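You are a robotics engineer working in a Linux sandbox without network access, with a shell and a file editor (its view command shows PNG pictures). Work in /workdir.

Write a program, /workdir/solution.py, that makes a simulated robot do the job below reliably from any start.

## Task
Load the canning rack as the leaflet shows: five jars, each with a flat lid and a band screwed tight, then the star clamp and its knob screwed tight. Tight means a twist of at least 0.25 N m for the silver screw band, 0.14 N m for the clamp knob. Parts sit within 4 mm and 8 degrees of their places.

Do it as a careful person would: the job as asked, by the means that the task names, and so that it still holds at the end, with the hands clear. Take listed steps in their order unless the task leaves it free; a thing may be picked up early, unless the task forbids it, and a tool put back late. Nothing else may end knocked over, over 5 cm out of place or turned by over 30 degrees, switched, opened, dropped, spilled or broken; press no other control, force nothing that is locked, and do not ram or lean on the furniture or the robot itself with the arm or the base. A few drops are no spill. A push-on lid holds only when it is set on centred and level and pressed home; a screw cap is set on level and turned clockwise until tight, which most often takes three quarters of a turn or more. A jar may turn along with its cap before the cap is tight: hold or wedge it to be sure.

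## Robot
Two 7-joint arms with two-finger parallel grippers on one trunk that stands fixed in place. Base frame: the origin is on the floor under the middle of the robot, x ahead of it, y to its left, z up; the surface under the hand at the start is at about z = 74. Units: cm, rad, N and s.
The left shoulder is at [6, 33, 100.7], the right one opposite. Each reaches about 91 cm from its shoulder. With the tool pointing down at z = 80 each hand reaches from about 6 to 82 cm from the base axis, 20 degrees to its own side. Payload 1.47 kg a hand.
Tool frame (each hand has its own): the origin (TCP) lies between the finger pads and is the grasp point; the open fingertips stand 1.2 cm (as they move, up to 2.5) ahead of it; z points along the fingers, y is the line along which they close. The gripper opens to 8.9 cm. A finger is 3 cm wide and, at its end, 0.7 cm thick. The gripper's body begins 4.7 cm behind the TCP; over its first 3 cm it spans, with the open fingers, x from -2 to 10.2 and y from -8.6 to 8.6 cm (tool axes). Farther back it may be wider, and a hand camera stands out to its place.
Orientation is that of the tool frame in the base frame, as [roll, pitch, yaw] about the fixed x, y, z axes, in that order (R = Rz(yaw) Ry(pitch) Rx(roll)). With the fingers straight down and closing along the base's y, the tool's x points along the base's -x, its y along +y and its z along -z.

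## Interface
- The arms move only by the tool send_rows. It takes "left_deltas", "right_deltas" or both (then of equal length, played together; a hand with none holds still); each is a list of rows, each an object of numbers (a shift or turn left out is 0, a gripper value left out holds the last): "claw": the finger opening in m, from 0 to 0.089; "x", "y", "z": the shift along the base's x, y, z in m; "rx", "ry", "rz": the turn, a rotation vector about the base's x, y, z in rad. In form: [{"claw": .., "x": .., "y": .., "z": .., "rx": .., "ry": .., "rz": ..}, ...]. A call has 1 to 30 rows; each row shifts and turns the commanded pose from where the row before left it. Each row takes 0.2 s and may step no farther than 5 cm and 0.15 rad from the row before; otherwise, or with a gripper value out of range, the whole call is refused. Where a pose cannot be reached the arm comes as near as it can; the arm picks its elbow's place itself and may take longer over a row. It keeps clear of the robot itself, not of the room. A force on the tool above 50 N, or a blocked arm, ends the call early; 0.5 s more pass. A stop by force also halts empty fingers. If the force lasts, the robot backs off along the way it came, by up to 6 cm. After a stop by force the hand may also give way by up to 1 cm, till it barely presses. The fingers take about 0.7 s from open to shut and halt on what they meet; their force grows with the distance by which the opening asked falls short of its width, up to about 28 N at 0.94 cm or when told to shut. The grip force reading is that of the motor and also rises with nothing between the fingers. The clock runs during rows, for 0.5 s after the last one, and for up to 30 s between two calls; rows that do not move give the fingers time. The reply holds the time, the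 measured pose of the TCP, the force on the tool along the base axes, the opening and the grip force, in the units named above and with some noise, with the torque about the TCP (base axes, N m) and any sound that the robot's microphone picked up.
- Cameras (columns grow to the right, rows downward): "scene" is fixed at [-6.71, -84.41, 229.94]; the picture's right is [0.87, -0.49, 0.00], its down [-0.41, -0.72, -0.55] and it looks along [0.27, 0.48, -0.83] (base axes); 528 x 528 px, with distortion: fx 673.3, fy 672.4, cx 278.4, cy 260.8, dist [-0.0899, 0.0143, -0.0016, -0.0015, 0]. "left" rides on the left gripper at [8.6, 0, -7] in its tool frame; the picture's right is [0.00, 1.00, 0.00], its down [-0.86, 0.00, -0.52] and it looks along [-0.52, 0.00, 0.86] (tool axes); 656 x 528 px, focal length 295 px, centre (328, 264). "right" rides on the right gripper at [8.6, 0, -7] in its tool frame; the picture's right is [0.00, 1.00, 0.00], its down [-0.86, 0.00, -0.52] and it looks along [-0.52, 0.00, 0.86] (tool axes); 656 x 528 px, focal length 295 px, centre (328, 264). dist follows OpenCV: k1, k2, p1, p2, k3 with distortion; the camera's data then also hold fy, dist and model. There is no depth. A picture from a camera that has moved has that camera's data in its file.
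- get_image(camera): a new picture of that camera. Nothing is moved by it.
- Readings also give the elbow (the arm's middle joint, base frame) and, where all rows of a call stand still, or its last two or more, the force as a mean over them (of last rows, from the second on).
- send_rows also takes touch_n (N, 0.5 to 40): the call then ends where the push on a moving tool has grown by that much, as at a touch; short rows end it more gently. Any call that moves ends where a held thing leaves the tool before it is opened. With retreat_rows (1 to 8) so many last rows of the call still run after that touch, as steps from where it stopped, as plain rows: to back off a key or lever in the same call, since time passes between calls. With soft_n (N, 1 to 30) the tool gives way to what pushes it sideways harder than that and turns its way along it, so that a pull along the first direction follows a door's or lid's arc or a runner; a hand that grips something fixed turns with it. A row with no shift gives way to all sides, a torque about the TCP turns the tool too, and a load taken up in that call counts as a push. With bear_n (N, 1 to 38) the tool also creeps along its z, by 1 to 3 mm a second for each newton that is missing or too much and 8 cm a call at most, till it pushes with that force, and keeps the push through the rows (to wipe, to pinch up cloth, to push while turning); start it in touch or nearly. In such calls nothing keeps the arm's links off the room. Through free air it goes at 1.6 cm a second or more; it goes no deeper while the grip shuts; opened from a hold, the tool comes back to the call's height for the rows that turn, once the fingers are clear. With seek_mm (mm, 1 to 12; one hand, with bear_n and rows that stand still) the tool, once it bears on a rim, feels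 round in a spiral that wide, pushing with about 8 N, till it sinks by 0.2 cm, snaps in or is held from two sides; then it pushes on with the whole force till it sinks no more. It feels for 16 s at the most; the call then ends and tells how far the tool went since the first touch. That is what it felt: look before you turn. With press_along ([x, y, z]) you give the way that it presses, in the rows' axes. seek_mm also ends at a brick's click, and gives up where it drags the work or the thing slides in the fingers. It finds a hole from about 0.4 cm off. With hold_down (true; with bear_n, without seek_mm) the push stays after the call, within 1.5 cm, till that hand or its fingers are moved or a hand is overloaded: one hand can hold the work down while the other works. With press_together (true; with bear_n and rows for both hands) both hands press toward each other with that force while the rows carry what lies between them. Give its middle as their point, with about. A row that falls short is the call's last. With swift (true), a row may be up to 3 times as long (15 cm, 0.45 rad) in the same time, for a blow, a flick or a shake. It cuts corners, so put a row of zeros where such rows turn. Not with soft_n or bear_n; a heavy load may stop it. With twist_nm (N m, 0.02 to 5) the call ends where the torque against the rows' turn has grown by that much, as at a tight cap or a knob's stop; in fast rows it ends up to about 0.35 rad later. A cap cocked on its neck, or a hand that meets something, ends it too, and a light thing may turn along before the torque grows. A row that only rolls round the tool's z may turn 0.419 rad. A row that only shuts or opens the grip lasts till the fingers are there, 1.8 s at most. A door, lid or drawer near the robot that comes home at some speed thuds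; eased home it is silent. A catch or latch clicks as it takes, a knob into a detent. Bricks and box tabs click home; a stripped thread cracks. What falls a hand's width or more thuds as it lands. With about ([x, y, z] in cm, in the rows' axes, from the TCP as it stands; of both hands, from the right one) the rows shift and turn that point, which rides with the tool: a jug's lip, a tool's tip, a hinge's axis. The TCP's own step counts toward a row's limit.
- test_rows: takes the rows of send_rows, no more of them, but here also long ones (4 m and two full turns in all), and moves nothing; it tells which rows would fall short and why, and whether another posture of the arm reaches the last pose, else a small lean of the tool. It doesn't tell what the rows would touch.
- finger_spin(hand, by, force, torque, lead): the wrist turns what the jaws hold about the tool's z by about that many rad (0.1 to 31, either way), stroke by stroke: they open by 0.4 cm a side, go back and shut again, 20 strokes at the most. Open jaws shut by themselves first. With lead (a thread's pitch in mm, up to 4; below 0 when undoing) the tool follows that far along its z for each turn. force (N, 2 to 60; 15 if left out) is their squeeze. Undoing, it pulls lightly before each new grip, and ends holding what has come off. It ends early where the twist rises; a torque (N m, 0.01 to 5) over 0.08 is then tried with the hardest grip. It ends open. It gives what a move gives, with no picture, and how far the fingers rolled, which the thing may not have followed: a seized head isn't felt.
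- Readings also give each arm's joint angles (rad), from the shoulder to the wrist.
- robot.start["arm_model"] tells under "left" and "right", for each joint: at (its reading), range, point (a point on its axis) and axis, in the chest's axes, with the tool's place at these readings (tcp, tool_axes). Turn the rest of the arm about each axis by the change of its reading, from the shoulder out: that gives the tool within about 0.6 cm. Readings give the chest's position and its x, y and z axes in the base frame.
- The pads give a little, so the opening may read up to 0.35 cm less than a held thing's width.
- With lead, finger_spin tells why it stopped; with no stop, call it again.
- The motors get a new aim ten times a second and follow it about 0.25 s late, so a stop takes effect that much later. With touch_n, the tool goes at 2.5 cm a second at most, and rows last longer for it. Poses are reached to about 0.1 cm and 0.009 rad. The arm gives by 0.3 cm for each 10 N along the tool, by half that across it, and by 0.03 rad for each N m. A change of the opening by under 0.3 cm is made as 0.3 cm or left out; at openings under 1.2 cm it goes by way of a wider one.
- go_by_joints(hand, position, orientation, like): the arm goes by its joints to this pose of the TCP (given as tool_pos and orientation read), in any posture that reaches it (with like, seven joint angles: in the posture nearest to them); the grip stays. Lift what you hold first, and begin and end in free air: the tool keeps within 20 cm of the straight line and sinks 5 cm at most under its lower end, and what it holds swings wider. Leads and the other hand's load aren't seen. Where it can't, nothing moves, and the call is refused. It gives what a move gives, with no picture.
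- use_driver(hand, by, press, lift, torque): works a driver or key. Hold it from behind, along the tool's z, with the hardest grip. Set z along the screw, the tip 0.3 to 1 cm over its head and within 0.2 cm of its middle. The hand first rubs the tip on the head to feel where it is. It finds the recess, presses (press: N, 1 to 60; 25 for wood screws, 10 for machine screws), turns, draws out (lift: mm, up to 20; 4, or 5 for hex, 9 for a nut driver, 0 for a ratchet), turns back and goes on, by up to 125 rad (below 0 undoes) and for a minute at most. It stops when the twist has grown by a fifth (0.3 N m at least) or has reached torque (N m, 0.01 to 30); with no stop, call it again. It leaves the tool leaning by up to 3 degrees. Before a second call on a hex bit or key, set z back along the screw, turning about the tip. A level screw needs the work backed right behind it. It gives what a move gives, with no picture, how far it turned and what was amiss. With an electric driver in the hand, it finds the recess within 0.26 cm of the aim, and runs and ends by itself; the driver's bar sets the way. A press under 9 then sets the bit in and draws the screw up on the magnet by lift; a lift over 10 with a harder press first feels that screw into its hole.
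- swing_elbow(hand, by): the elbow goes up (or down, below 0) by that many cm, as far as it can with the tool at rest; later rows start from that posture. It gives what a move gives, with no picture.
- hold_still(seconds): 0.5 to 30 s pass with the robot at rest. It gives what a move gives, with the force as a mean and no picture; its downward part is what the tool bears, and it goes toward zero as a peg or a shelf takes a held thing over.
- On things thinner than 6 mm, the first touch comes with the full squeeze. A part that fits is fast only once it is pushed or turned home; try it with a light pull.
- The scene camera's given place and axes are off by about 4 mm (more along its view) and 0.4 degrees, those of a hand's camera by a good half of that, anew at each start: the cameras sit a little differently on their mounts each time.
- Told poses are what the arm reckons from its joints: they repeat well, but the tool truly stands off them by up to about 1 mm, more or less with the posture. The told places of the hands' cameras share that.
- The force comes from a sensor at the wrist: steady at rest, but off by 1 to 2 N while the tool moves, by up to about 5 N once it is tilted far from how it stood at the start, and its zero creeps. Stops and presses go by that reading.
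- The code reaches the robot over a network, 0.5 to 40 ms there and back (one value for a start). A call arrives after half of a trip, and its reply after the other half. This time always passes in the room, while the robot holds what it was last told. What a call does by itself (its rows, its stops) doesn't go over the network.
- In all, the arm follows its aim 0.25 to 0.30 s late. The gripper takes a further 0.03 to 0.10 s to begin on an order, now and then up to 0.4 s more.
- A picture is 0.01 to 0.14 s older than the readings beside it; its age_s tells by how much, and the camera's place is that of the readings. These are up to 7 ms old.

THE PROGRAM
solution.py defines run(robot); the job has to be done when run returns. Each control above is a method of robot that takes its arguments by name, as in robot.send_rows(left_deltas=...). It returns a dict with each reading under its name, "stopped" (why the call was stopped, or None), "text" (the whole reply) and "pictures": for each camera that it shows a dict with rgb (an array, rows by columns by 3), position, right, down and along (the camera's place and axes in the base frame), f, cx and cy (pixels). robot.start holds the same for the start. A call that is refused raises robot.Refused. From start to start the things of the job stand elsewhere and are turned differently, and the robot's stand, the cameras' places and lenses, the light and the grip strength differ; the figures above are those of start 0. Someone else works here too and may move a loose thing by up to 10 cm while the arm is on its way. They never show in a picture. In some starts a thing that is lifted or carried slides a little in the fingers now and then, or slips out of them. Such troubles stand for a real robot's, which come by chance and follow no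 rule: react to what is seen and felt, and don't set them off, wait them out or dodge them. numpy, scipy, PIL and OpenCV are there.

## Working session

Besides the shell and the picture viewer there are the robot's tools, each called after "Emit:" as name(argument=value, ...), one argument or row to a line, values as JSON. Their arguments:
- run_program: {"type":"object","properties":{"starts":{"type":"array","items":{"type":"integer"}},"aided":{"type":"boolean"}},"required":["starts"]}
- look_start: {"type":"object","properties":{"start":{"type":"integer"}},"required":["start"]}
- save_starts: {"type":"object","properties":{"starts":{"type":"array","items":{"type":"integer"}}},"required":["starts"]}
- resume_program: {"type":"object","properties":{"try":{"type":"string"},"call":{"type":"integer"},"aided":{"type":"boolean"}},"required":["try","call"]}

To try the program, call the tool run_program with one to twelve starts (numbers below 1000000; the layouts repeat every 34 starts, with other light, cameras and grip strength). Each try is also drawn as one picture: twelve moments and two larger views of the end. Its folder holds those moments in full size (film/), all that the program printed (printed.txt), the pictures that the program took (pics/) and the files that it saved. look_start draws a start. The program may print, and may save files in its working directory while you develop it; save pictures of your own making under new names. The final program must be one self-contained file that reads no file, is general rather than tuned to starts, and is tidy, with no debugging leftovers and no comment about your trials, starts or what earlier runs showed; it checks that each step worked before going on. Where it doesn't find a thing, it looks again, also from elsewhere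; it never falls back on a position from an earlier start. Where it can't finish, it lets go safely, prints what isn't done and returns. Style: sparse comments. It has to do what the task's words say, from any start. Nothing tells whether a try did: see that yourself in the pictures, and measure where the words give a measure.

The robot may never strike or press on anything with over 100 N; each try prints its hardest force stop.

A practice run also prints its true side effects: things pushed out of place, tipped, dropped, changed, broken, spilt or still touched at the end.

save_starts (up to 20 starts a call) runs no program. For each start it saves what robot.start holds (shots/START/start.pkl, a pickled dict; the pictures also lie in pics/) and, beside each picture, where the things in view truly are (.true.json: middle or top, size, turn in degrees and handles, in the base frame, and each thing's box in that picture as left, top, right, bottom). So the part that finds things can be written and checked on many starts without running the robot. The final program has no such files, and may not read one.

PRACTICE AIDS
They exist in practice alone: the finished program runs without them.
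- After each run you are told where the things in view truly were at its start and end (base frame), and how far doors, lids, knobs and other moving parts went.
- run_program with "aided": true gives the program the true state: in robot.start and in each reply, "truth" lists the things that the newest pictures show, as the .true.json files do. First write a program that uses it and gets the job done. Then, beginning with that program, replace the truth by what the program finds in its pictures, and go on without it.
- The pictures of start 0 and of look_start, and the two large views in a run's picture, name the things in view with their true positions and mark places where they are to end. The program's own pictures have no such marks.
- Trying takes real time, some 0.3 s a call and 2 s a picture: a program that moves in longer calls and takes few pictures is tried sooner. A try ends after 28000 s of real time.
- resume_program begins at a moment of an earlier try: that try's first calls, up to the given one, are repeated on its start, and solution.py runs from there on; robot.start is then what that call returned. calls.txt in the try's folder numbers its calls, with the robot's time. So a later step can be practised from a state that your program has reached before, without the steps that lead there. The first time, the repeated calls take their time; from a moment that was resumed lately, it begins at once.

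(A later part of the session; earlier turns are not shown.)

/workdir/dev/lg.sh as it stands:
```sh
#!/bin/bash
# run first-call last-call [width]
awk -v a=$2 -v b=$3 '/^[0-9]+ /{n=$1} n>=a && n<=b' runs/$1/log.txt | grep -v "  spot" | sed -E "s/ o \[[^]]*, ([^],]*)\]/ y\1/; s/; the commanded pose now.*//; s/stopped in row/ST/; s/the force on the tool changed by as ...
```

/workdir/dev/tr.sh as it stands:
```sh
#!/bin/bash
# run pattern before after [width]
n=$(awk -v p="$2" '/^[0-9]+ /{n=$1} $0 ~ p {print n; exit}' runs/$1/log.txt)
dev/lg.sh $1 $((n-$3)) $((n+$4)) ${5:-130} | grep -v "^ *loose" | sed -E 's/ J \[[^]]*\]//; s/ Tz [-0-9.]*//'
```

Emit:
run_program(
  starts=[309,407,399,400,394,391,383,406,398,381,377,382],
  aided=true,
)

```text
start 309: the program ran to its end; ended at 1380 s after 683 calls; force stops 0; side effects: none; picture: runs/036_start309/film.png
truly, at the start (base frame, cm): round canning rack middle [65.5, 10.0, 79.6], turned -90.0 degrees; open strawberry jam jar middle [48.3, 9.3, 77.6], turned -148.0 degrees; flat gold lid middle [72.9, -9.9, 76.0], turned -89.0 degrees; open strawberry jam jar middle [52.2, 38.5, 77.6], turned 148.0 degrees; flat gold lid middle [73.0, -18.1, 76.0], turned -89.0 degrees; open strawberry jam jar middle [53.2, 54.9, 77.6], turned -162.0 degrees; flat gold lid middle [73.1, -26.3, 76.0], turned -89.0 degrees; open strawberry jam jar middle [50.9, 27.1, 77.6], turned -112.0 degrees; flat gold lid middle [65.1, -14.1, 76.0], turned -89.0 degrees; open strawberry jam jar middle [60.9, 42.3, 77.6], turned -90.0 degrees; flat gold lid middle [65.2, -22.3, 76.0], turned -89.0 degrees; blue star clamp middle [76.5, 43.6, 77.0], turned -31.0 degrees; silver screw band middle [48.1, -7.8, 74.7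], turned -8.0 degrees; silver screw band middle [54.9, -31.1, 74.7], turned 86.0 degrees; silver screw band middle [54.8, -16.9, 74.7], turned -98.0 degrees; silver screw band middle [83.1, 1.3, 74.7], turned -31.0 degrees
truly, at the end (base frame, cm): round canning rack middle [65.5, 10.0, 79.6], turned -90.0 degrees; open strawberry jam jar middle [73.0, 10.1, 78.3], turned -149.0 degrees; flat gold lid middle [67.7, 17.1, 81.8], turned 127.0 degrees; open strawberry jam jar middle [59.4, 5.5, 78.3], turned 102.0 degrees; flat gold lid middle [67.9, 2.8, 81.8], turned -81.0 degrees; open strawberry jam jar middle [59.3, 14.3, 78.3], turned -175.0 degrees; flat gold lid middle [59.4, 5.4, 81.8], turned -74.0 degrees; open strawberry jam jar middle [67.9, 2.8, 78.3], turned -144.0 degrees; flat gold lid middle [73.1, 10.1, 81.8], turned -81.0 degrees; open strawberry jam jar middle [67.7, 17.2, 78.3], turned -155.0 degrees; flat gold lid middle [59.3, 14.3, 81.8], turned -90.0 degrees; blue star clamp middle [65.9, 10.0, 83.0], turned -90.0 degrees; silver screw band middle [73.0, 10.1, 81.5], turned -2.0 degrees; silver screw band middle [67.9, 2.8, 81.5], turned 97.0 degrees; silver screw band middle [67.7, 17.2, 81.5], turned -120.0 degrees; silver screw band middle [59.4, 5.5, 81.5], turned -90.0 degrees
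Tightened a knob to 0.22 N m
The rack is loaded.

start 407: the program ran to its end; ended at 1285 s after 642 calls; force stops 0; side effects: none; picture: runs/036_start407/film.png
truly, at the start (base frame, cm): round canning rack middle [55.6, 5.2, 79.6], turned 173.0 degrees; open strawberry jam jar middle [45.1, 26.8, 77.6], turned 19.0 degrees; flat gold lid middle [74.4, -15.9, 76.0], turned -94.0 degrees; open strawberry jam jar middle [51.1, 55.4, 77.6], turned -22.0 degrees; flat gold lid middle [73.7, -24.1, 76.0], turned -94.0 degrees; open strawberry jam jar middle [47.4, 36.8, 77.6], turned -97.0 degrees; flat gold lid middle [73.1, -32.3, 76.0], turned -94.0 degrees; open strawberry jam jar middle [54.7, 26.8, 77.6], turned -76.0 degrees; flat gold lid middle [66.3, -19.4, 76.0], turned -94.0 degrees; open strawberry jam jar middle [55.9, 37.3, 77.6], turned -90.0 degrees; flat gold lid middle [65.6, -27.6, 76.0], turned -94.0 degrees; blue star clamp middle [69.5, 39.7, 77.0], turned -71.0 degrees; silver screw band middle [55.3, -13.5, 74.7], turned -126.0 degrees; silver screw band middle [46.3, -26.1, 74.7], turned 95.0 degrees; silver screw band middle [69.1, -42.4, 74.7], turned -5.0 degrees; silver screw band middle [45.5, -15.6, 74.7], turned 105.0 degrees
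truly, at the end (base frame, cm): round canning rack middle [55.4, 5.3, 79.6], turned 172.0 degrees; open strawberry jam jar middle [54.5, -2.2, 78.3], turned -20.0 degrees; flat gold lid middle [47.9, 3.9, 81.8], turned -78.0 degrees; open strawberry jam jar middle [51.7, 11.8, 78.3], turned -70.0 degrees; flat gold lid middle [62.3, 2.2, 81.8], turned -90.0 degrees; open strawberry jam jar middle [47.9, 3.9, 78.3], turned -165.0 degrees; flat gold lid middle [54.5, -2.2, 81.8], turned -78.0 degrees; open strawberry jam jar middle [62.2, 2.2, 78.3], turned -121.0 degrees; flat gold lid middle [60.5, 10.9, 81.8], turned -71.0 degrees; open strawberry jam jar middle [60.5, 10.9, 78.3], turned -127.0 degrees; flat gold lid middle [51.7, 11.8, 81.8], turned -61.0 degrees; blue star clamp middle [55.8, 5.1, 83.0], turned -111.0 degrees; silver screw band middle [60.5, 10.9, 81.5], turned -110.0 degrees; silver screw band middle [51.7, 11.8, 81.5], turned 115.0 degrees; silver screw band middle [47.9, 3.9, 81.5], turned 26.0 degrees; silver screw band middle [62.2, 2.2, 81.5], turned 97.0 degrees
Tightened a knob to 0.21 N m
The rack is loaded.

start 399: the program ran to its end; ended at 1308 s after 655 calls; force stops 0; side effects: none; picture: runs/036_start399/film.png
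truly, at the start (base frame, cm): round canning rack middle [52.5, 9.7, 79.6], turned -96.0 degrees; open strawberry jam jar middle [33.8, 16.7, 77.6], turned -157.0 degrees; flat gold lid middle [66.6, -8.6, 76.0], turned -90.0 degrees; open strawberry jam jar middle [36.1, 30.9, 77.6], turned 107.0 degrees; flat gold lid middle [66.6, -16.8, 76.0], turned -90.0 degrees; open strawberry jam jar middle [36.3, 51.3, 77.6], turned -51.0 degrees; flat gold lid middle [66.6, -25.0, 76.0], turned -90.0 degrees; open strawberry jam jar middle [44.8, 33.4, 77.6], turned -105.0 degrees; flat gold lid middle [58.8, -12.7, 76.0], turned -90.0 degrees; open strawberry jam jar middle [45.0, 43.7, 77.6], turned 92.0 degrees; flat gold lid middle [58.8, -20.9, 76.0], turned -90.0 degrees; blue star clamp middle [72.0, 34.3, 77.0], turned -81.0 degrees; silver screw band middle [35.1, -3.5, 74.7], turned 152.0 degrees; silver screw band middle [38.3, -38.7, 74.7], turned 31.0 degrees; silver screw band middle [35.9, -16.9, 74.7], turned -72.0 degrees; silver screw band middle [47.7, -8.5, 74.7], turned 154.0 degrees
truly, at the end (base frame, cm): round canning rack middle [52.4, 9.7, 79.6], turned -96.0 degrees; open strawberry jam jar middle [60.0, 9.0, 78.3], turned -160.0 degrees; flat gold lid middle [55.4, 16.7, 81.8], turned -61.0 degrees; open strawberry jam jar middle [55.4, 16.7, 78.3], turned 50.0 degrees; flat gold lid middle [46.7, 14.6, 81.8], turned -63.0 degrees; open strawberry jam jar middle [46.7, 14.7, 78.3], turned -73.0 degrees; flat gold lid middle [46.0, 5.8, 81.8], turned -63.0 degrees; open strawberry jam jar middle [54.1, 2.3, 78.3], turned -133.0 degrees; flat gold lid middle [60.0, 9.1, 81.8], turned -80.0 degrees; open strawberry jam jar middle [46.0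, 5.8, 78.3], turned 34.0 degrees; flat gold lid middle [54.1, 2.3, 81.8], turned -71.0 degrees; blue star clamp middle [52.9, 9.7, 83.0], turned -91.0 degrees; silver screw band middle [60.0, 9.0, 81.5], turned 165.0 degrees; silver screw band middle [46.0, 5.8, 81.5], turned 61.0 degrees; silver screw band middle [46.7, 14.7, 81.5], turned -41.0 degrees; silver screw band middle [55.4, 16.7, 81.5], turned -171.0 degrees
Trouble: the jar is no longer under the hand
Trouble: the jar has been moved
Tightened a knob to 0.21 N m
The rack is loaded.

start 400: the program ran to its end; ended at 1290 s after 782 calls; force stops 0; side effects: none; picture: runs/036_start400/film.png
truly, at the start (base frame, cm): round canning rack middle [59.4, 26.0, 79.6], turned 91.0 degrees; open strawberry jam jar middle [41.4, 33.4, 77.6], turned -18.0 degrees; flat gold lid middle [74.9, -1.4, 76.0], turned -94.0 degrees; open strawberry jam jar middle [45.7, 45.0, 77.6], turned -63.0 degrees; flat gold lid middle [74.4, -9.6, 76.0], turned -94.0 degrees; open strawberry jam jar middle [49.6, 68.0, 77.6], turned 99.0 degrees; flat gold lid middle [73.9, -17.8, 76.0], turned -94.0 degrees; open strawberry jam jar middle [55.6, 44.8, 77.6], turned -90.0 degrees; flat gold lid middle [66.9, -5.1, 76.0], turned -94.0 degrees; open strawberry jam jar middle [52.6, 59.0, 77.6], turned 23.0 degrees; flat gold lid middle [66.4, -13.2, 76.0], turned -94.0 degrees; blue star clamp middle [76.2, 46.8, 77.0], turned -79.0 degrees; silver screw band middle [41.9, 8.0, 74.7], turned 139.0 degrees; silver screw band middle [45.4, -9.9, 74.7], turned -76.0 degrees; silver screw band middle [56.1, -20.0, 74.7], turned -117.0 degrees; silver screw band middle [52.8, 6.6, 74.7], turned -152.0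 degrees
truly, at the end (base frame, cm): round canning rack middle [59.4, 26.0, 79.6], turned 91.0 degrees; open strawberry jam jar middle [65.4, 30.6, 78.3], turned -44.0 degrees; flat gold lid middle [65.7, 21.8, 81.8], turned -85.0 degrees; open strawberry jam jar middle [57.3, 18.8, 78.3], turned -79.0 degrees; flat gold lid middle [51.9, 25.8, 81.8], turned -70.0 degrees; open strawberry jam jar middle [51.8, 25.8, 78.3], turned -6.0 degrees; flat gold lid middle [57.3, 18.8, 81.8], turned -67.0 degrees; open strawberry jam jar middle [65.6, 21.8, 78.3], turned -125.0 degrees; flat gold lid middle [65.4, 30.6, 81.8], turned -88.0 degrees; open strawberry jam jar middle [56.9, 33.1, 78.3], turned -46.0 degrees; flat gold lid middle [56.8, 33.1, 81.8], turned -70.0 degrees; blue star clamp middle [68.1, 45.4, 75.9], turned -92.0 degrees; silver screw band middle [56.9, 33.1, 81.5], turned 142.0 degrees; silver screw band middle [65.6, 21.8, 81.5], turned -50.0 degrees; silver screw band middle [57.3, 18.8, 81.5], turned -76.0 degrees; silver screw band middle [65.4, 30.6, 81.5], turned -155.0 degrees
Trouble: the left arm did not arrive (stopped in row 7 (left hand): the held thing left the tool; the commanded pose is now the measured one)
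Trouble: the star is gone from its place
Trouble: the star is gone from its place
Trouble: the star is gone from its place
Trouble: the star is gone from its place
Trouble: the star is gone from its place
Trouble: the star is gone from its place
Not done: 1 x star, 1 x knob

start 394: the program ran to its end; ended at 1333 s after 672 calls; force stops 0; side effects: none; picture: runs/036_start394/film.png
truly, at the start (base frame, cm): round canning rack middle [60.5, 10.0, 79.6], turned -90.0 degrees; open strawberry jam jar middle [43.8, 41.8, 77.6], turned -42.0 degrees; flat gold lid middle [74.8, -12.8, 76.0], turned -92.0 degrees; open strawberry jam jar middle [43.3, 56.1, 77.6], turned 113.0 degrees; flat gold lid middle [74.5, -21.0, 76.0], turned -92.0 degrees; open strawberry jam jar middle [53.3, 43.1, 77.6], turned 73.0 degrees; flat gold lid middle [74.2, -29.2, 76.0], turned -92.0 degrees; open strawberry jam jar middle [45.7, 31.3, 77.6], turned -61.0 degrees; flat gold lid middle [66.8, -16.7, 76.0], turned -92.0 degrees; open strawberry jam jar middle [56.1, 56.1, 77.6], turned -128.0 degrees; flat gold lid middle [66.6, -24.9, 76.0], turned -92.0 degrees; blue star clamp middle [72.1, 38.7, 77.0], turned -85.0 degrees; silver screw band middle [43.6, 10.2, 74.7], turned 109.0 degrees; silver screw band middle [44.0, -7.2, 74.7], turned 175.0 degrees; silver screw band middle [50.7, -15.4, 74.7], turned -67.0 degrees; silver screw band middle [77.8, -2.7, 74.7], turned 72.0 degrees
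truly, at the end (base frame, cm): round canning rack middle [60.4, 10.0, 79.6], turned -90.0 degrees; open strawberry jam jar middle [62.7, 17.3, 78.3], turned -105.0 degrees; flat gold lid middle [62.7, 17.3, 81.8], turned -64.0 degrees; open strawberry jam jar middle [54.3, 14.4, 78.3], turned 90.0 degrees; flat gold lid middle [54.3, 14.3, 81.8], turned -88.0 degrees; open strawberry jam jar middle [62.9, 2.8, 78.3], turned 27.0 degrees; flat gold lid middle [54.4, 5.5, 81.8], turned -75.0 degrees; open strawberry jam jar middle [67.9, 10.2, 78.3], turned -84.0 degrees; flat gold lid middle [68.0, 10.2, 81.8], turned -69.0 degrees; open strawberry jam jar middle [54.3, 5.5, 78.3], turned 164.0 degrees; flat gold lid middle [62.9, 2.9, 81.8], turned -57.0 degrees; blue star clamp middle [60.9, 10.0, 83.0], turned -96.0 degrees; silver screw band middle [62.7, 17.3, 81.5], turned -103.0 degrees; silver screw band middle [67.9, 10.2, 81.5], turned -173.0 degrees; silver screw band middle [54.3, 14.4, 81.5], turned -66.0 degrees; silver screw band middle [54.3, 5.5, 81.5], turned 50.0 degrees
Trouble: the band is no longer under the hand
Trouble: the band has been moved
Tightened a knob to 0.22 N m
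The rack is loaded.

start 391: the program ran to its end; ended at 1311 s after 656 calls; force stops 0; side effects: none; picture: runs/036_start391/film.png
truly, at the start (base frame, cm): round canning rack middle [63.5, 9.7, 79.6], turned -96.0 degrees; open strawberry jam jar middle [45.3, 30.2, 77.6], turned -87.0 degrees; flat gold lid middle [77.9, -11.0, 76.0], turned -77.0 degrees; open strawberry jam jar middle [48.4, 41.5, 77.6], turned -93.0 degrees; flat gold lid middle [79.7, -19.0, 76.0], turned -77.0 degrees; open strawberry jam jar middle [49.8, 53.0, 77.6], turned -35.0 degrees; flat gold lid middle [81.5, -27.0, 76.0], turned -77.0 degrees; open strawberry jam jar middle [46.1, 14.1, 77.6], turned 102.0 degrees; flat gold lid middle [71.2, -16.8, 76.0], turned -77.0 degrees; open strawberry jam jar middle [55.9, 42.3, 77.6], turned -90.0 degrees; flat gold lid middle [73.0, -24.8, 76.0], turned -77.0 degrees; blue star clamp middle [67.6, 39.2, 77.0], turned -89.0 degrees; silver screw band middle [45.0, -7.4, 74.7], turned 15.0 degrees; silver screw band middle [43.1, -37.8, 74.7], turned -123.0 degrees; silver screw band middle [55.0, -11.2, 74.7], turned 4.0 degrees; silver screw band middle [51.6, -37.4, 74.7], turned 90.0 degrees
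truly, at the end (base frame, cm): round canning rack middle [63.3, 9.8, 79.6], turned -96.0 degrees; open strawberry jam jar middle [64.9, 2.4, 78.3], turned -122.0 degrees; flat gold lid middle [66.3, 16.8, 81.8], turned -50.0 degrees; open strawberry jam jar middle [56.8, 6.0, 78.3], turned -149.0 degrees; flat gold lid middle [64.9, 2.3, 81.8], turned -66.0 degrees; open strawberry jam jar middle [57.7, 14.8, 78.3], turned -75.0 degrees; flat gold lid middle [56.8, 6.0, 81.8], turned -54.0 degrees; open strawberry jam jar middle [70.9, 9.1, 78.3], turned 99.0 degrees; flat gold lid middle [70.8, 9.0, 81.8], turned -69.0 degrees; open strawberry jam jar middle [66.4, 16.7, 78.3], turned -164.0 degrees; flat gold lid middle [57.7, 14.8, 81.8], turned -76.0 degrees; blue star clamp middle [63.8, 9.7, 83.0], turned -96.0 degrees; silver screw band middle [70.9, 9.1, 81.5], turned 22.0 degrees; silver screw band middle [56.8, 6.0, 81.5], turned -101.0 degrees; silver screw band middle [66.4, 16.7, 81.5], turned 34.0 degrees; silver screw band middle [64.9, 2.4, 81.5], turned 120.0 degrees
Tightened a knob to 0.22 N m
The rack is loaded.

start 383: the program ran to its end; ended at 1443 s after 715 calls; force stops 0; side effects: none; picture: runs/036_start383/film.png
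truly, at the start (base frame, cm): round canning rack middle [64.2, 17.6, 79.6], turned -85.0 degrees; open strawberry jam jar middle [49.0, 37.0, 77.6], turned 142.0 degrees; flat gold lid middle [77.1, -4.4, 76.0], turned -80.0 degrees; open strawberry jam jar middle [52.3, 46.7, 77.6], turned -93.0 degrees; flat gold lid middle [78.5, -12.5, 76.0], turned -80.0 degrees; open strawberry jam jar middle [59.0, 66.9, 77.6], turned 66.0 degrees; flat gold lid middle [79.9, -20.6, 76.0], turned -80.0 degrees; open strawberry jam jar middle [58.5, 34.9, 77.6], turned -179.0 degrees; flat gold lid middle [70.1, -9.8, 76.0], turned -80.0 degrees; open strawberry jam jar middle [53.9, 55.7, 77.6], turned -70.0 degrees; flat gold lid middle [71.5, -17.9, 76.0], turned -80.0 degrees; blue star clamp middle [73.1, 54.6, 77.0], turned -24.0 degrees; silver screw band middle [51.3, 0.6, 74.7], turned -15.0 degrees; silver screw band middle [59.5, -20.9, 74.7], turned 166.0 degrees; silver screw band middle [49.5, -10.0, 74.7], turned -48.0 degrees; silver screw band middle [48.5, -27.6, 74.7], turned -33.0 degrees
truly, at the end (base frame, cm): round canning rack middle [64.0, 17.5, 79.6], turned -85.0 degrees; open strawberry jam jar middle [67.1, 10.6, 78.3], turned 110.0 degrees; flat gold lid middle [71.5, 18.3, 81.8], turned 3.0 degrees; open strawberry jam jar middle [65.6, 24.9, 78.3], turned 178.0 degrees; flat gold lid middle [58.5, 12.6, 81.8], turned -73.0 degrees; open strawberry jam jar middle [57.5, 21.3, 78.3], turned 58.0 degrees; flat gold lid middle [67.0, 10.6, 81.8], turned -50.0 degrees; open strawberry jam jar middle [71.5, 18.3, 78.3], turned 158.0 degrees; flat gold lid middle [65.6, 24.9, 81.8], turned -89.0 degrees; open strawberry jam jar middle [58.4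, 12.5, 78.3], turned -136.0 degrees; flat gold lid middle [57.6, 21.4, 81.8], turned -62.0 degrees; blue star clamp middle [64.5, 17.6, 83.0], turned -80.0 degrees; silver screw band middle [65.6, 24.9, 81.5], turned 20.0 degrees; silver screw band middle [67.1, 10.6, 81.5], turned -172.0 degrees; silver screw band middle [57.5, 21.3, 81.5], turned -22.0 degrees; silver screw band middle [58.4, 12.5, 81.5], turned -23.0 degrees
Tightened a knob to 0.22 N m
The rack is loaded.

start 406: the program ran to its end; ended at 1281 s after 656 calls; force stops 0; side effects: none; picture: runs/036_start406/film.png
truly, at the start (base frame, cm): round canning rack middle [52.7, 10.3, 79.6], turned -92.0 degrees; open strawberry jam jar middle [72.1, 16.9, 77.6], turned 141.0 degrees; flat gold lid middle [76.4, -10.2, 76.0], turned -97.0 degrees; open strawberry jam jar middle [57.8, 61.8, 77.6], turned -166.0 degrees; flat gold lid middle [75.5, -18.3, 76.0], turned -97.0 degrees; open strawberry jam jar middle [45.4, 34.7, 77.6], turned -118.0 degrees; flat gold lid middle [74.5, -26.5, 76.0], turned -97.0 degrees; open strawberry jam jar middle [54.7, 33.3, 77.6], turned -83.0 degrees; flat gold lid middle [68.2, -13.4, 76.0], turned -97.0 degrees; open strawberry jam jar middle [52.7, 43.4, 77.6], turned -85.0 degrees; flat gold lid middle [67.2, -21.5, 76.0], turned -97.0 degrees; blue star clamp middle [70.2, 44.3, 77.0], turned -39.0 degrees; silver screw band middle [76.7, 3.8, 74.7], turned 123.0 degrees; silver screw band middle [47.6, -34.3, 74.7], turned 67.0 degrees; silver screw band middle [46.0, -14.0, 74.7], turned -90.0 degrees; silver screw band middle [57.1, -32.6, 74.7], turned -18.0 degrees
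truly, at the end (base frame, cm): round canning rack middle [52.6, 10.3, 79.6], turned -92.0 degrees; open strawberry jam jar middle [60.1, 10.1, 78.3], turned 121.0 degrees; flat gold lid middle [46.2, 6.1, 81.8], turned -88.0 degrees; open strawberry jam jar middle [46.6, 15.0, 78.3], turned 170.0 degrees; flat gold lid middle [54.6, 3.0, 81.8], turned -100.0 degrees; open strawberry jam jar middle [55.1, 17.4, 78.3], turned -177.0 degrees; flat gold lid middle [46.5, 15.0, 81.8], turned -66.0 degrees; open strawberry jam jar middle [54.7, 3.1, 78.3], turned -132.0 degrees; flat gold lid middle [55.1, 17.4, 81.8], turned -91.0 degrees; open strawberry jam jar middle [46.3, 6.1, 78.3], turned -139.0 degrees; flat gold lid middle [60.1, 10.1, 81.8], turned -78.0 degrees; blue star clamp middle [53.0, 10.3, 83.0], turned -93.0 degrees; silver screw band middle [46.3, 6.1, 81.5], turned 98.0 degrees; silver screw band middle [46.6, 15.0, 81.5], turned 66.0 degrees; silver screw band middle [55.1, 17.4, 81.5], turned -110.0 degrees; silver screw band middle [60.1, 10.1, 81.5], turned 2.0 degrees
Tightened a knob to 0.21 N m
The rack is loaded.

start 398: the program ran to its end; ended at 1334 s after 667 calls; force stops 0; side effects: none; picture: runs/036_start398/film.png
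truly, at the start (base frame, cm): round canning rack middle [64.2, 19.6, 79.6], turned -75.0 degrees; open strawberry jam jar middle [68.3, 64.8, 77.6], turned 118.0 degrees; flat gold lid middle [75.2, -3.6, 76.0], turned -86.0 degrees; open strawberry jam jar middle [47.5, 46.6, 77.6], turned 151.0 degrees; flat gold lid middle [75.8, -11.8, 76.0], turned -86.0 degrees; open strawberry jam jar middle [44.6, 34.1, 77.6], turned -103.0 degrees; flat gold lid middle [76.3, -20.0, 76.0], turned -86.0 degrees; open strawberry jam jar middle [55.9, 43.1, 77.6], turned -90.0 degrees; flat gold lid middle [67.7, -8.2, 76.0], turned -86.0 degrees; open strawberry jam jar middle [45.6, 63.6, 77.6], turned -2.0 degrees; flat gold lid middle [68.3, -16.4, 76.0], turned -86.0 degrees; blue star clamp middle [69.4, 50.3, 77.0], turned -54.0 degrees; silver screw band middle [43.8, 9.9, 74.7], turned -21.0 degrees; silver screw band middle [56.3, -26.6, 74.7], turned 55.0 degrees; silver screw band middle [45.9, -9.8, 74.7], turned 22.0 degrees; silver screw band middle [45.2, -0.3, 74.7], turned 35.0 degrees
truly, at the end (base frame, cm): round canning rack middle [64.1, 19.6, 79.6], turned -75.0 degrees; open strawberry jam jar middle [57.0, 22.2, 78.3], turned 90.0 degrees; flat gold lid middle [64.3, 27.2, 81.8], turned -59.0 degrees; open strawberry jam jar middle [64.4, 27.2, 78.3], turned 94.0 degrees; flat gold lid middle [68.3, 13.3, 81.8], turned -61.0 degrees; open strawberry jam jar middle [68.3, 13.3, 78.3], turned -132.0 degrees; flat gold lid middle [59.4, 13.6, 81.8], turned -72.0 degrees; open strawberry jam jar middle [71.4, 21.7, 78.3], turned -124.0 degrees; flat gold lid middle [71.4, 21.7, 81.8], turned -68.0 degrees; open strawberry jam jar middle [59.4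, 13.7, 78.3], turned -67.0 degrees; flat gold lid middle [57.0, 22.2, 81.8], turned -54.0 degrees; blue star clamp middle [64.6, 19.8, 83.0], turned -76.0 degrees; silver screw band middle [71.4, 21.7, 81.5], turned -19.0 degrees; silver screw band middle [59.4, 13.7, 81.5], turned 69.0 degrees; silver screw band middle [68.3, 13.3, 81.5], turned 34.0 degrees; silver screw band middle [64.4, 27.2, 81.5], turned 25.0 degrees
Trouble: the jar is no longer under the hand
Trouble: the jar has been moved
Tightened a knob to 0.23 N m
The rack is loaded.

start 381: the program ran to its end; ended at 1247 s after 652 calls; force stops 0; side effects: none; picture: runs/036_start381/film.png
truly, at the start (base frame, cm): round canning rack middle [61.6, 9.1, 79.6], turned -175.0 degrees; open strawberry jam jar middle [44.3, 22.9, 77.6], turned -68.0 degrees; flat gold lid middle [73.7, -11.2, 76.0], turned -89.0 degrees; open strawberry jam jar middle [49.0, 43.3, 77.6], turned -117.0 degrees; flat gold lid middle [73.9, -19.4, 76.0], turned -89.0 degrees; open strawberry jam jar middle [43.5, 54.7, 77.6], turned -132.0 degrees; flat gold lid middle [74.0, -27.6, 76.0], turned -89.0 degrees; open strawberry jam jar middle [55.7, 29.0, 77.6], turned -176.0 degrees; flat gold lid middle [66.0, -15.5, 76.0], turned -89.0 degrees; open strawberry jam jar middle [58.1, 59.2, 77.6], turned -60.0 degrees; flat gold lid middle [66.1, -23.7, 76.0], turned -89.0 degrees; blue star clamp middle [72.3, 41.0, 77.0], turned -58.0 degrees; silver screw band middle [44.4, -5.0, 74.7], turned -175.0 degrees; silver screw band middle [50.1, -13.5, 74.7], turned 91.0 degrees; silver screw band middle [51.6, -22.9, 74.7], turned 15.0 degrees; silver screw band middle [43.4, 3.8, 74.7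], turned -155.0 degrees
truly, at the end (base frame, cm): round canning rack middle [61.6, 9.1, 79.6], turned -175.0 degrees; open strawberry jam jar middle [62.3, 1.6, 78.3], turned -91.0 degrees; flat gold lid middle [65.5, 15.6, 81.8], turned -76.0 degrees; open strawberry jam jar middle [65.4, 15.6, 78.3], turned 158.0 degrees; flat gold lid middle [56.6, 14.8, 81.8], turned -67.0 degrees; open strawberry jam jar middle [54.7, 6.1, 78.3], turned 153.0 degrees; flat gold lid middle [54.7, 6.2, 81.8], turned -62.0 degrees; open strawberry jam jar middle [69.0, 7.5, 78.3], turned 155.0 degrees; flat gold lid middle [68.9, 7.5, 81.8], turned -82.0 degrees; open strawberry jam jar middle [56.6, 14.8, 78.3], turned -89.0 degrees; flat gold lid middle [62.4, 1.6, 81.8], turned -77.0 degrees; blue star clamp middle [62.1, 9.0, 83.0], turned -105.0 degrees; silver screw band middle [69.0, 7.5, 81.5], turned -167.0 degrees; silver screw band middle [56.6, 14.8, 81.5], turned 100.0 degrees; silver screw band middle [62.3, 1.6, 81.5], turned 25.0 degrees; silver screw band middle [65.4, 15.6, 81.5], turned -132.0 degrees
Tightened a knob to 0.23 N m
The rack is loaded.

start 377: the program ran to its end; ended at 1444 s after 725 calls; force stops 0; side effects: none; picture: runs/036_start377/film.png
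truly, at the start (base frame, cm): round canning rack middle [65.5, 10.0, 79.6], turned -90.0 degrees; open strawberry jam jar middle [48.3, 9.3, 77.6], turned -148.0 degrees; flat gold lid middle [72.9, -9.9, 76.0], turned -89.0 degrees; open strawberry jam jar middle [52.2, 38.5, 77.6], turned 148.0 degrees; flat gold lid middle [73.0, -18.1, 76.0], turned -89.0 degrees; open strawberry jam jar middle [53.2, 54.9, 77.6], turned -162.0 degrees; flat gold lid middle [73.1, -26.3, 76.0], turned -89.0 degrees; open strawberry jam jar middle [50.9, 27.1, 77.6], turned -112.0 degrees; flat gold lid middle [65.1, -14.1, 76.0], turned -89.0 degrees; open strawberry jam jar middle [60.9, 42.3, 77.6], turned -90.0 degrees; flat gold lid middle [65.2, -22.3, 76.0], turned -89.0 degrees; blue star clamp middle [76.5, 43.6, 77.0], turned -31.0 degrees; silver screw band middle [48.1, -7.8, 74.7], turned -8.0 degrees; silver screw band middle [54.9, -31.1, 74.7], turned 86.0 degrees; silver screw band middle [54.8, -16.9, 74.7], turned -98.0 degrees; silver screw band middle [83.1, 1.3, 74.7], turned -31.0 degrees
truly, at the end (base frame, cm): round canning rack middle [65.5, 10.0, 79.6], turned -90.0 degrees; open strawberry jam jar middle [73.0, 10.0, 78.3], turned -159.0 degrees; flat gold lid middle [67.7, 17.3, 81.8], turned 56.0 degrees; open strawberry jam jar middle [59.4, 5.5, 78.3], turned 104.0 degrees; flat gold lid middle [67.8, 2.8, 81.8], turned -70.0 degrees; open strawberry jam jar middle [59.3, 14.4, 78.3], turned 174.0 degrees; flat gold lid middle [59.4, 5.5, 81.8], turned -79.0 degrees; open strawberry jam jar middle [67.9, 2.8, 78.3], turned -144.0 degrees; flat gold lid middle [73.1, 10.0, 81.8], turned -89.0 degrees; open strawberry jam jar middle [67.7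, 17.2, 78.3], turned -155.0 degrees; flat gold lid middle [59.3, 14.4, 81.8], turned -98.0 degrees; blue star clamp middle [66.0, 10.0, 83.0], turned -88.0 degrees; silver screw band middle [73.0, 10.0, 81.5], turned 32.0 degrees; silver screw band middle [67.9, 2.8, 81.5], turned 105.0 degrees; silver screw band middle [67.7, 17.2, 81.5], turned -119.0 degrees; silver screw band middle [59.4, 5.5, 81.5], turned -76.0 degrees
Trouble: the band binds on its thread
Tightened a knob to 0.23 N m
The rack is loaded.

start 382: the program ran to its end; ended at 1638 s after 859 calls; force stops 0; side effects: none; picture: runs/036_start382/film.png
truly, at the start (base frame, cm): round canning rack middle [68.0, 7.5, 79.6], turned -1.0 degrees; open strawberry jam jar middle [50.3, 21.8, 77.6], turned -162.0 degrees; flat gold lid middle [76.9, -11.8, 76.0], turned -94.0 degrees; open strawberry jam jar middle [59.1, 31.3, 77.6], turned -18.0 degrees; flat gold lid middle [76.3, -20.0, 76.0], turned -94.0 degrees; open strawberry jam jar middle [51.6, 45.6, 77.6], turned 24.0 degrees; flat gold lid middle [75.8, -28.2, 76.0], turned -94.0 degrees; open strawberry jam jar middle [49.5, 9.6, 77.6], turned -3.0 degrees; flat gold lid middle [68.8, -15.4, 76.0], turned -94.0 degrees; open strawberry jam jar middle [60.6, 41.8, 77.6], turned -93.0 degrees; flat gold lid middle [68.3, -23.6, 76.0], turned -94.0 degrees; blue star clamp middle [81.7, 40.4, 77.0], turned -90.0 degrees; silver screw band middle [46.4, -0.9, 74.7], turned -87.0 degrees; silver screw band middle [49.5, -14.4, 74.7], turned -82.0 degrees; silver screw band middle [57.8, -34.9, 74.7], turned -148.0 degrees; silver screw band middle [58.3, -12.4, 74.7], turned 6.0 degrees
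truly, at the end (base frame, cm): round canning rack middle [67.9, 7.5, 79.6], turned -1.0 degrees; open strawberry jam jar middle [63.5, 1.4, 78.3], turned -175.0 degrees; flat gold lid middle [75.0, 9.8, 81.8], turned -16.0 degrees; open strawberry jam jar middle [75.0, 9.8, 78.3], turned -36.0 degrees; flat gold lid middle [72.1, 1.6, 81.8], turned -70.0 degrees; open strawberry jam jar middle [60.8, 9.8, 78.3], turned -92.0 degrees; flat gold lid middle [63.5, 1.4, 81.8], turned -86.0 degrees; open strawberry jam jar middle [72.1, 1.5, 78.3], turned -3.0 degrees; flat gold lid middle [68.0, 15.1, 81.8], turned -46.0 degrees; open strawberry jam jar middle [68.0, 15.1, 78.3], turned -140.0 degrees; flat gold lid middle [60.8, 9.9, 81.8], turned -81.0 degrees; blue star clamp middle [68.3, 7.2, 83.0], turned -144.0 degrees; silver screw band middle [68.0, 15.1, 81.5], turned -98.0 degrees; silver screw band middle [72.1, 1.5, 81.5], turned 120.0 degrees; silver screw band middle [63.5, 1.4, 81.5], turned -149.0 degrees; silver screw band middle [75.0, 9.8, 81.5], turned 70.0 degrees
Trouble: the band binds on its thread
Trouble: the band binds on its thread
Trouble: the band binds on its thread
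Trouble: the band binds on its thread
Trouble: the band binds on its thread
Trouble: the band binds on its thread
Trouble: the band binds on its thread
Tightened a knob to 0.20 N m
The rack is loaded.
```

```bash
cd /workdir; dev/tr.sh 036_start400 "left the tool" 16 60 | cut -c1-220
```

```text
496 l t922 n3 p [57.3,18.76,83.21] y0.03 F [1.9,2.8,0.0] g 5.4 27.5 
 held lid [-0.1 -0.04 1.41] tilt 0 yaw -67.0 [57.2,18.8,81.8]
497 l t924 n3 p [57.32,18.79,83.21] y0.026 F [0.7,-0.3,0.1] g 5.4 27.8 
 held lid [-0.12 -0.02 1.41] tilt 0 yaw -67.0 [57.2,18.8,81.8]
498 l t925 n1 p [57.34,18.9,83.2] y0.026 F [0.9,0.4,0.0] g 6.44 0.2 
499 l t926 n3 p [57.4,18.9,84.76] y0.026 F [0.8,0.4,-0.1] g 6.44 0.0 
500 l t928 n6 p [51.2,18.62,90.42] y0.026 F [0.9,0.3,-0.1] g 6.44 0.1 
501 PIC left confirm band
 measure band [57.26 18.82 80.72] [0.07 0.01] yaw -0.615 sup 1.00 scale 0.035
Tightened a band to 0.34 N m
== star 5
502 l t930 n6 p [56.36,26.46,94.03] y-0.126 F [0.8,0.4,0.0] g 6.44 0.1 
503 PIC left rack
 measure rack [59.34 26.03 74. ] [ 0. -0.01] yaw -0.615 sup 0.57 scale 0.000
504 l t931 n1 p [56.35,26.46,94.03] y-0.126 F [0.7,0.6,0.0] g 4.64 0.0 
505 l t933 n9 p [72.5,46.43,90.01] y0.195 F [0.8,0.6,-0.2] g 4.64 0.0 
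506 PIC left inspect star
 measure star [75.25 46.68 74. ] [ 0.08 -0.24] yaw 0.193 sup 0.99 scale 0.068
 measure star [75.76 46.8 76.2 ] [ 0.04 -0.22] yaw 0.194 sup 1.00 scale -0.000
507 l t935 n5 p [75.75,46.74,81.27] y0.198 F [0.9,0.5,0.2] g 4.64 0.1 
508 PIC left hover star
 measure star [75.79 46.77 76.2 ] [ 0.03 -0.03] yaw 0.194 sup 0.78 scale 0.017
509 l t937 n5 {'touch_n': 4.0} p [75.8,46.79,79.25] y0.197 F [0.7,0.3,0.0] g 4.64 0.1 
510 l t938 n1 p [75.8,46.79,79.25] y0.197 F [0.7,0.5,0.0] g 3.37 21.7 
 held clamp [ 0.31 -0.03 2.27] tilt 0 yaw -79.0 [76.2,46.9,77.0]
511 l t940 n5 p [75.76,46.78,82.37] y0.197 F [0.8,0.4,-1.4] g 3.37 22.0 
 held clamp [0.33 0.06 2.29] tilt 0 yaw -79.0 [76.2,46.8,80.1]
512 l t942 n10 p [65.25,43.45,85.28] y-0.112 F [0.8,0.3,0.1] g 2.75 0.1 ST 7 (left hand): the held th
Trouble: the left arm did not arrive (ST 7 (left hand): the held thing left the tool; the commanded pose is now the measured one)
513 l t943 n1 p [65.25,43.45,85.29] y-0.112 F [0.8,0.3,-0.1] g 2.75 0.1 
514 l t944 n1 p [65.25,43.45,85.28] y-0.112 F [0.8,0.3,-0.2] g 4.16 0.2 
515 l t945 n4 p [65.26,43.43,89.98] y-0.112 F [0.9,0.3,-0.1] g 4.16 0.0 
516 r t946 n1 p [34.97,-49.93,102.93] y-0.529 F [-0.3,-0.4,-0.2] g 5.8 0.0 
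517 r t947 n2 p [34.97,-49.93,102.93] y-0.529 F [-0.5,-0.2,-0.5] g 5.8 0.0 
518 l t949 n8 p [57.14,26.38,94.01] y-0.129 F [0.8,0.4,-0.2] g 4.16 0.1 
519 PIC left rack
 measure rack [59.34 26.01 74. ] [-0.01 -0.02] yaw -0.615 sup 0.57 scale -0.001
520 l t951 n4 p [56.0,26.44,94.02] y-0.129 F [1.0,0.3,-0.1] g 4.16 0.1 
521 PIC left confirm star
 measure star [59.57 26.18 82.25] [0.23 0.16] yaw -0.610 sup 0.00 scale 0.000
522 l t953 n7 p [57.4,25.51,97.93] y0.267 F [0.8,0.3,-0.2] g 4.16 0.1 
523 PIC left confirm star
 measure star [59.34 26.01 82.25] [0. 0.] yaw -0.615 sup 0.00 scale 0.000
524 l t955 n10 p [58.89,26.25,103.0] y-0.527 F [0.9,0.4,-0.2] g 4.16 0.1 
525 PIC left confirm star
 measure star [59.8 26.44 82.25] [0.47 0.43] yaw -0.642 sup 0.00 scale 0.000
526 l t957 n7 p [57.1,26.27,93.96] y-0.132 F [0.9,0.7,-0.1] g 4.16 0.0 
527 PIC left confirm star
528 l t959 n7 p [58.2,25.74,97.96] y0.265 F [0.9,0.2,-0.2] g 4.16 0.0 
529 PIC left confirm star
530 l t962 n10 p [59.53,25.9,103.02] y-0.525 F [0.8,0.4,-0.2] g 4.16 0.0 
531 PIC left confirm star
== star 5
532 l t965 n11 p [36.88,51.99,104.03] y-0.002 F [0.4,0.5,-0.3] g 4.16 0.1 
533 PIC left survey
534 l t968 n9 p [63.02,51.96,103.97] y-0.003 F [0.1,0.9,-0.5] g 4.16 0.0 
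535 PIC left survey
536 l t970 n11 p [63.06,15.96,103.93] y-0.002 F [0.2,0.8,-0.3] g 4.16 0.0 
537 PIC left survey
538 l t973 n9 p [37.0,14.03,104.01] y0.0 F [0.4,0.8,-0.2] g 4.16 0.1 
539 PIC left survey
540 l t976 n12 p [34.94,52.02,103.03] y0.585 F [1.1,0.5,0.0] g 4.16 0.1 
541 l t977 n0 {'hand': 'left','like': [-0.55,-0.6,0.0,2.5,0.0,1.1,0.0],'position': [34.94,52.02,103.03],'orientation': [3.136,-0.0
542 r t980 n9 p [36.96,-25.98,104.06] y0.002 F [0.3,-0.4,-0.3] g 5.8 0.1 
543 PIC right survey
544 r t982 n9 p [63.02,-26.0,103.96] y0.002 F [0.2,0.0,-0.4] g 5.8 0.1 
545 PIC right survey
546 r t987 n12 p [35.06,-49.95,103.0] y-0.534 F [-0.4,-0.3,-0.4] g 5.8 0.0 
547 l t990 n11 p [57.08,26.23,93.98] y-0.129 F [0.8,0.6,-0.3] g 4.16 0.0 
548 PIC left rack
 measure rack [59.36 26.03 74. ] [0.02 0.01] yaw -0.615 sup 0.57 scale -0.004
549 l t990 n1 p [57.07,26.24,93.99] y-0.129 F [0.9,0.7,-0.3] g 4.68 0.1 
550 l t993 n8 p [65.13,45.1,90.01] y0.199 F [1.0,0.4,0.0] g 4.68 0.1 
551 PIC left inspect star
 measure star [67.37 45.2 74. ] [ 0.33 -0.22] yaw -0.019 sup 0.68 scale 0.044
 measure star [67.96 45.33 76.2 ] [ 0.26 -0.22] yaw -0.018 sup 0.71 scale -0.026
552 l t995 n7 p [66.52,44.72,93.96] y0.604 F [1.0,0.4,0.1] g 4.68 0.1 
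553 PIC left inspect star
 measure star [67.42 45.17 74. ] [ 0.28 -0.01] yaw -0.030 sup 0.63 scale 0.052
 measure star [67.92 45.49 76.2 ] [ 0.21 -0.06] yaw -0.031 sup 0.69 scale 0.004
554 l t998 n10 p [67.87,45.58,99.0] y-0.199 F [0.8,0.6,-0.2] g 4.68 0.1 
555 PIC left inspect star
 measure star [67.38 45.48 74. ] [ 0.34 -0.22] yaw -0.031 sup 0.72 scale 0.056
 measure star [67.99 45.36 76.2 ] [ 0.28 -0.19] yaw -0.031 sup 0.69 scale 0.008
Trouble: the star is gone from its place
556 l t999 n1 p [67.86,45.58,99.0] y-0.199 F [0.9,0.6,-0.2] g 4.68 0.0 
557 l t1000 n2 p [67.87,45.59,99.0] y-0.199 F [0.8,0.5,0.0] g 4.68 0.1 
558 r t1001 n1 p [35.04,-49.95,102.98] y-0.534 F [-0.3,-0.2,-0.1] g 5.8 0.0 
559 r t1002 n2 p [35.04,-49.95,102.98] y-0.534 F [-0.5,-0.2,-0.2] g 5.8 0.1 
560 l t1004 n9 p [57.07,26.31,94.03] y-0.135 F [0.8,0.5,-0.3] g 4.68 0.1 
561 PIC left rack
 measure rack [59.34 26.01 74. ] [-0.02 -0.01] yaw -0.615 sup 0.57 scale -0.002
562 l t1006 n4 p [56.14,26.46,93.94] y-0.134 F [0.8,0.5,0.0] g 4.68 0.0 
563 PIC left confirm star
 measure star [59.44 26.18 82.25] [0.11 0.16] yaw -0.597 sup 0.12 scale 0.022
564 l t1008 n7 p [57.32,25.42,98.01] y0.272 F [0.6,0.5,-0.3] g 4.68 0.2 
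565 PIC left confirm star
 measure star [59.61 26.41 82.25] [0.27 0.4 ] yaw -0.626 sup 0.10 scale -0.018
566 l t1010 n10 p [58.88,26.21,103.0] y-0.527 F [1.3,0.5,-0.1] g 4.68 0.0 
567 PIC left confirm star
 measure star [59.34 26.01 82.25] [0. 0.] yaw -0.615 sup 0.00 scale 0.000
568 l t1012 n7 p [57.07,26.38,93.95] y-0.134 F [0.9,0.6,0.1] g 4.68 0.0 
569 PIC left confirm star
570 l t1014 n7 p [58.24,25.63,98.01] y0.269 F [0.9,0.5,-0.2] g 4.68 0.0 
571 PIC left confirm star
572 l t1017 n10 p [59.49,25.88,102.96] y-0.525 F [0.7,0.3,-0.1] g 4.68 0.0 
```

```bash
cd /workdir && grep -n "^==\|^stroke\|Trouble\|^lower band\|^seek\|Tightened\|Centring" runs/036_start382/log.txt | sed -n '/== band/,$p' | cut -c1-130 | head -80; grep -c "binds" runs/03*/log.txt runs/02[5-9]*/log.txt | grep -v ":0"
```

```text
393:== band 0
445:lower band [0.   0.02 0.02] [0.2 0.2 0.5]
454:stroke [75.03  9.76 83.53] 1.68 [0.2 1.3 0.2] [ 0.    0.11 -0.01] stopped in row 15 (left hand): the torque grew by the amount
465:stroke [75.04  9.6  83.66] -0.31 [-0.8  0.3  4. ] [-0.15  0.07 -0.03] None
470:Trouble: the band binds on its thread
477:== band 0
495:stroke [75.    9.59 83.56] 1.41 [1.3 0.6 0.2] [-0.06 -0.01 -0.02] stopped in row 14 (left hand): the torque grew by the amount
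506:stroke [74.95  9.54 83.65] -0.99 [ 2.  -0.7  2.5] [-0.18 -0.01 -0.03] None
511:Trouble: the band binds on its thread
518:== band 0
536:stroke [75.11  9.63 83.52] 2.0 [1.5 0.1 6.1] [-0.22  0.13  0.04] None
547:stroke [75.1   9.5  83.33] 3.99 [ 2.1 -1.7  4.9] [-0.24  0.1   0.05] None
560:stroke [75.    9.58 83.31] 5.99 [-1.   0.   5.7] [-0.03  0.06  0.03] None
571:stroke [75.14  9.67 83.16] 6.8 [0.7 1.8 0.7] [-0.09  0.03  0.  ] stopped in row 8 (left hand): the torque grew by the amount a
615:Tightened a band to 0.36 N m
616:== band 1
641:lower band [-0.01 -0.05  0.02] [0.1 1.1 0. ]
650:stroke [68.03 14.76 83.37] 3.6 [-0.2 -0.3  5.8] [-0.06  0.26  0.03] None
664:stroke [67.97 14.79 83.17] 6.46 [0.9 1.  0.5] [-0.14  0.03  0.  ] stopped in row 24 (left hand): the torque grew by the amount
712:Tightened a band to 0.35 N m
713:== band 4
738:lower band [0.04 0.04 0.03] [0.5 1.  0.3]
747:stroke [72.23  1.33 83.57] 1.13 [-0.3  0.   0.2] [-0.19  0.14 -0.04] stopped in row 11 (left hand): the torque grew by the amo
756:stroke [72.23  1.29 83.67] -0.87 [ 1.4 -0.2  3.7] [-0.11  0.13 -0.02] None
759:Trouble: the band binds on its thread
766:== band 4
784:stroke [72.25  1.3  83.55] 1.44 [-0.1  1.2  0.3] [-0.1   0.1  -0.01] stopped in row 13 (left hand): the torque grew by the amo
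793:stroke [72.31  1.29 83.63] -0.56 [0.9 0.6 4.2] [-0.06  0.12 -0.02] None
798:Trouble: the band binds on its thread
805:== band 4
823:stroke [72.16  1.25 83.52] 1.57 [-0.2 -0.4  0.1] [-0.19  0.19 -0.02] stopped in row 14 (left hand): the torque grew by the amo
832:stroke [72.16  1.19 83.63] -0.43 [-0.2 -0.8  4.2] [-0.05  0.11 -0.01] None
837:Trouble: the band binds on its thread
844:== band 4
862:stroke [72.19  1.24 83.61] 0.91 [0.9 1.2 0.3] [-0.08  0.08  0.  ] stopped in row 9 (left hand): the torque grew by the amount 
871:stroke [72.23  1.28 83.64] -1.0 [1.8 0.8 3. ] [-0.02  0.09 -0.01] None
874:Trouble: the band binds on its thread
881:== band 4
899:stroke [72.17  1.32 83.64] 1.17 [-0.2  1.3  0.5] [-0.07  0.13 -0.01] stopped in row 10 (left hand): the torque grew by the amo
908:stroke [72.24  1.23 83.65] -0.83 [2.  0.3 3.5] [-0.03  0.   -0.02] None
913:Trouble: the band binds on its thread
920:== band 4
938:stroke [72.24  1.31 83.57] 1.8 [0.1 2.2 5.9] [ 0.02 -0.06  0.05] None
949:stroke [72.27  1.3  83.46] 3.6 [1.2 0.6 5.6] [-0.04  0.13  0.04] None
962:stroke [72.24  1.22 83.38] 5.4 [ 1.5 -0.1  5.5] [-0.05  0.15  0.05] None
975:stroke [72.25  1.23 83.22] 6.75 [-0.2  0.9  1.2] [-0.08  0.04  0.02] stopped in row 13 (left hand): the torque grew by the amo
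1030:Tightened a band to 0.44 N m
1031:== band 2
1084:lower band [ 0.04 -0.02  0.01] [1.2 0.6 0.7]
1093:stroke [60.97  9.81 83.45] 3.6 [ 0.5 -4.1  8.4] [-0.23  0.31  0.03] None
1107:stroke [61.02  9.93 83.2 ] 6.59 [0.7 0.7 0.5] [-0.06  0.1  -0.01] stopped in row 25 (right hand): the torque grew by the amou
1156:Tightened a band to 0.40 N m
1157:== band 3
1182:lower band [ 0.07 -0.05  0.06] [0.3 0.5 1. ]
1191:stroke [63.46  1.48 83.39] 3.6 [-1.7 -3.7  9.4] [-0.2   0.19  0.  ] None
1203:stroke [63.49  1.66 83.21] 6.53 [1.1 0.8 1. ] [-0.2   0.17 -0.01] stopped in row 25 (right hand): the torque grew by the amou
1258:Tightened a band to 0.36 N m
1259:== star 5
1316:== knob 5
1338:seek 0.14
1352:stroke [67.85  7.38 87.49] 3.6 [ 3.  -1.9  3.3] [-0.06  0.14  0.04] None
1374:stroke [67.92  7.41 87.54] 7.19 [0.3 0.9 2.8] [-0.08  0.12  0.05] None
1386:stroke [67.95  7.48 87.4 ] 10.78 [ 4.6 -0.7  1.8] [-0.08  0.05  0.06] None
1400:stroke [67.89  7.41 87.32] 14.39 [0.7 0.5 2.7] [-0.05  0.05  0.06] None
1414:stroke [67.87  7.37 87.24] 17.99 [ 1.4 -2.   2.4] [-0.07  0.01  0.06] None
1428:stroke [67.85  7.39 87.02] 21.59 [ 1.7 -0.5  4. ] [-0.07  0.05  0.06] None
1442:stroke [67.92  7.44 87.05] 25.18 [1.4 0.8 3.3] [-0.01  0.09  0.06] None
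1456:stroke [67.85  7.38 87.  ] 28.78 [ 0.1 -0.9  3.9] [-0.03  0.01  0.06] None
1470:stroke [67.93  7.44 86.84] 32.39 [0.7 0.  2.7] [-0.07 -0.01  0.05] None
1484:stroke [67.86  7.38 86.76] 35.99 [ 1.2 -0.6  1.8] [-0.24 -0.03  0.03] None
1498:stroke [67.91  7.44 86.71] 37.68 [ 0.8 -0.2  0.3] [-0.04 -0.02 -0.07] stopped in row 16 (left hand): the torque grew by the a
1516:Tightened a knob to 0.20 N m
runs/035_start303/log.txt:1
runs/036_start377/log.txt:1
runs/036_start382/log.txt:7
```

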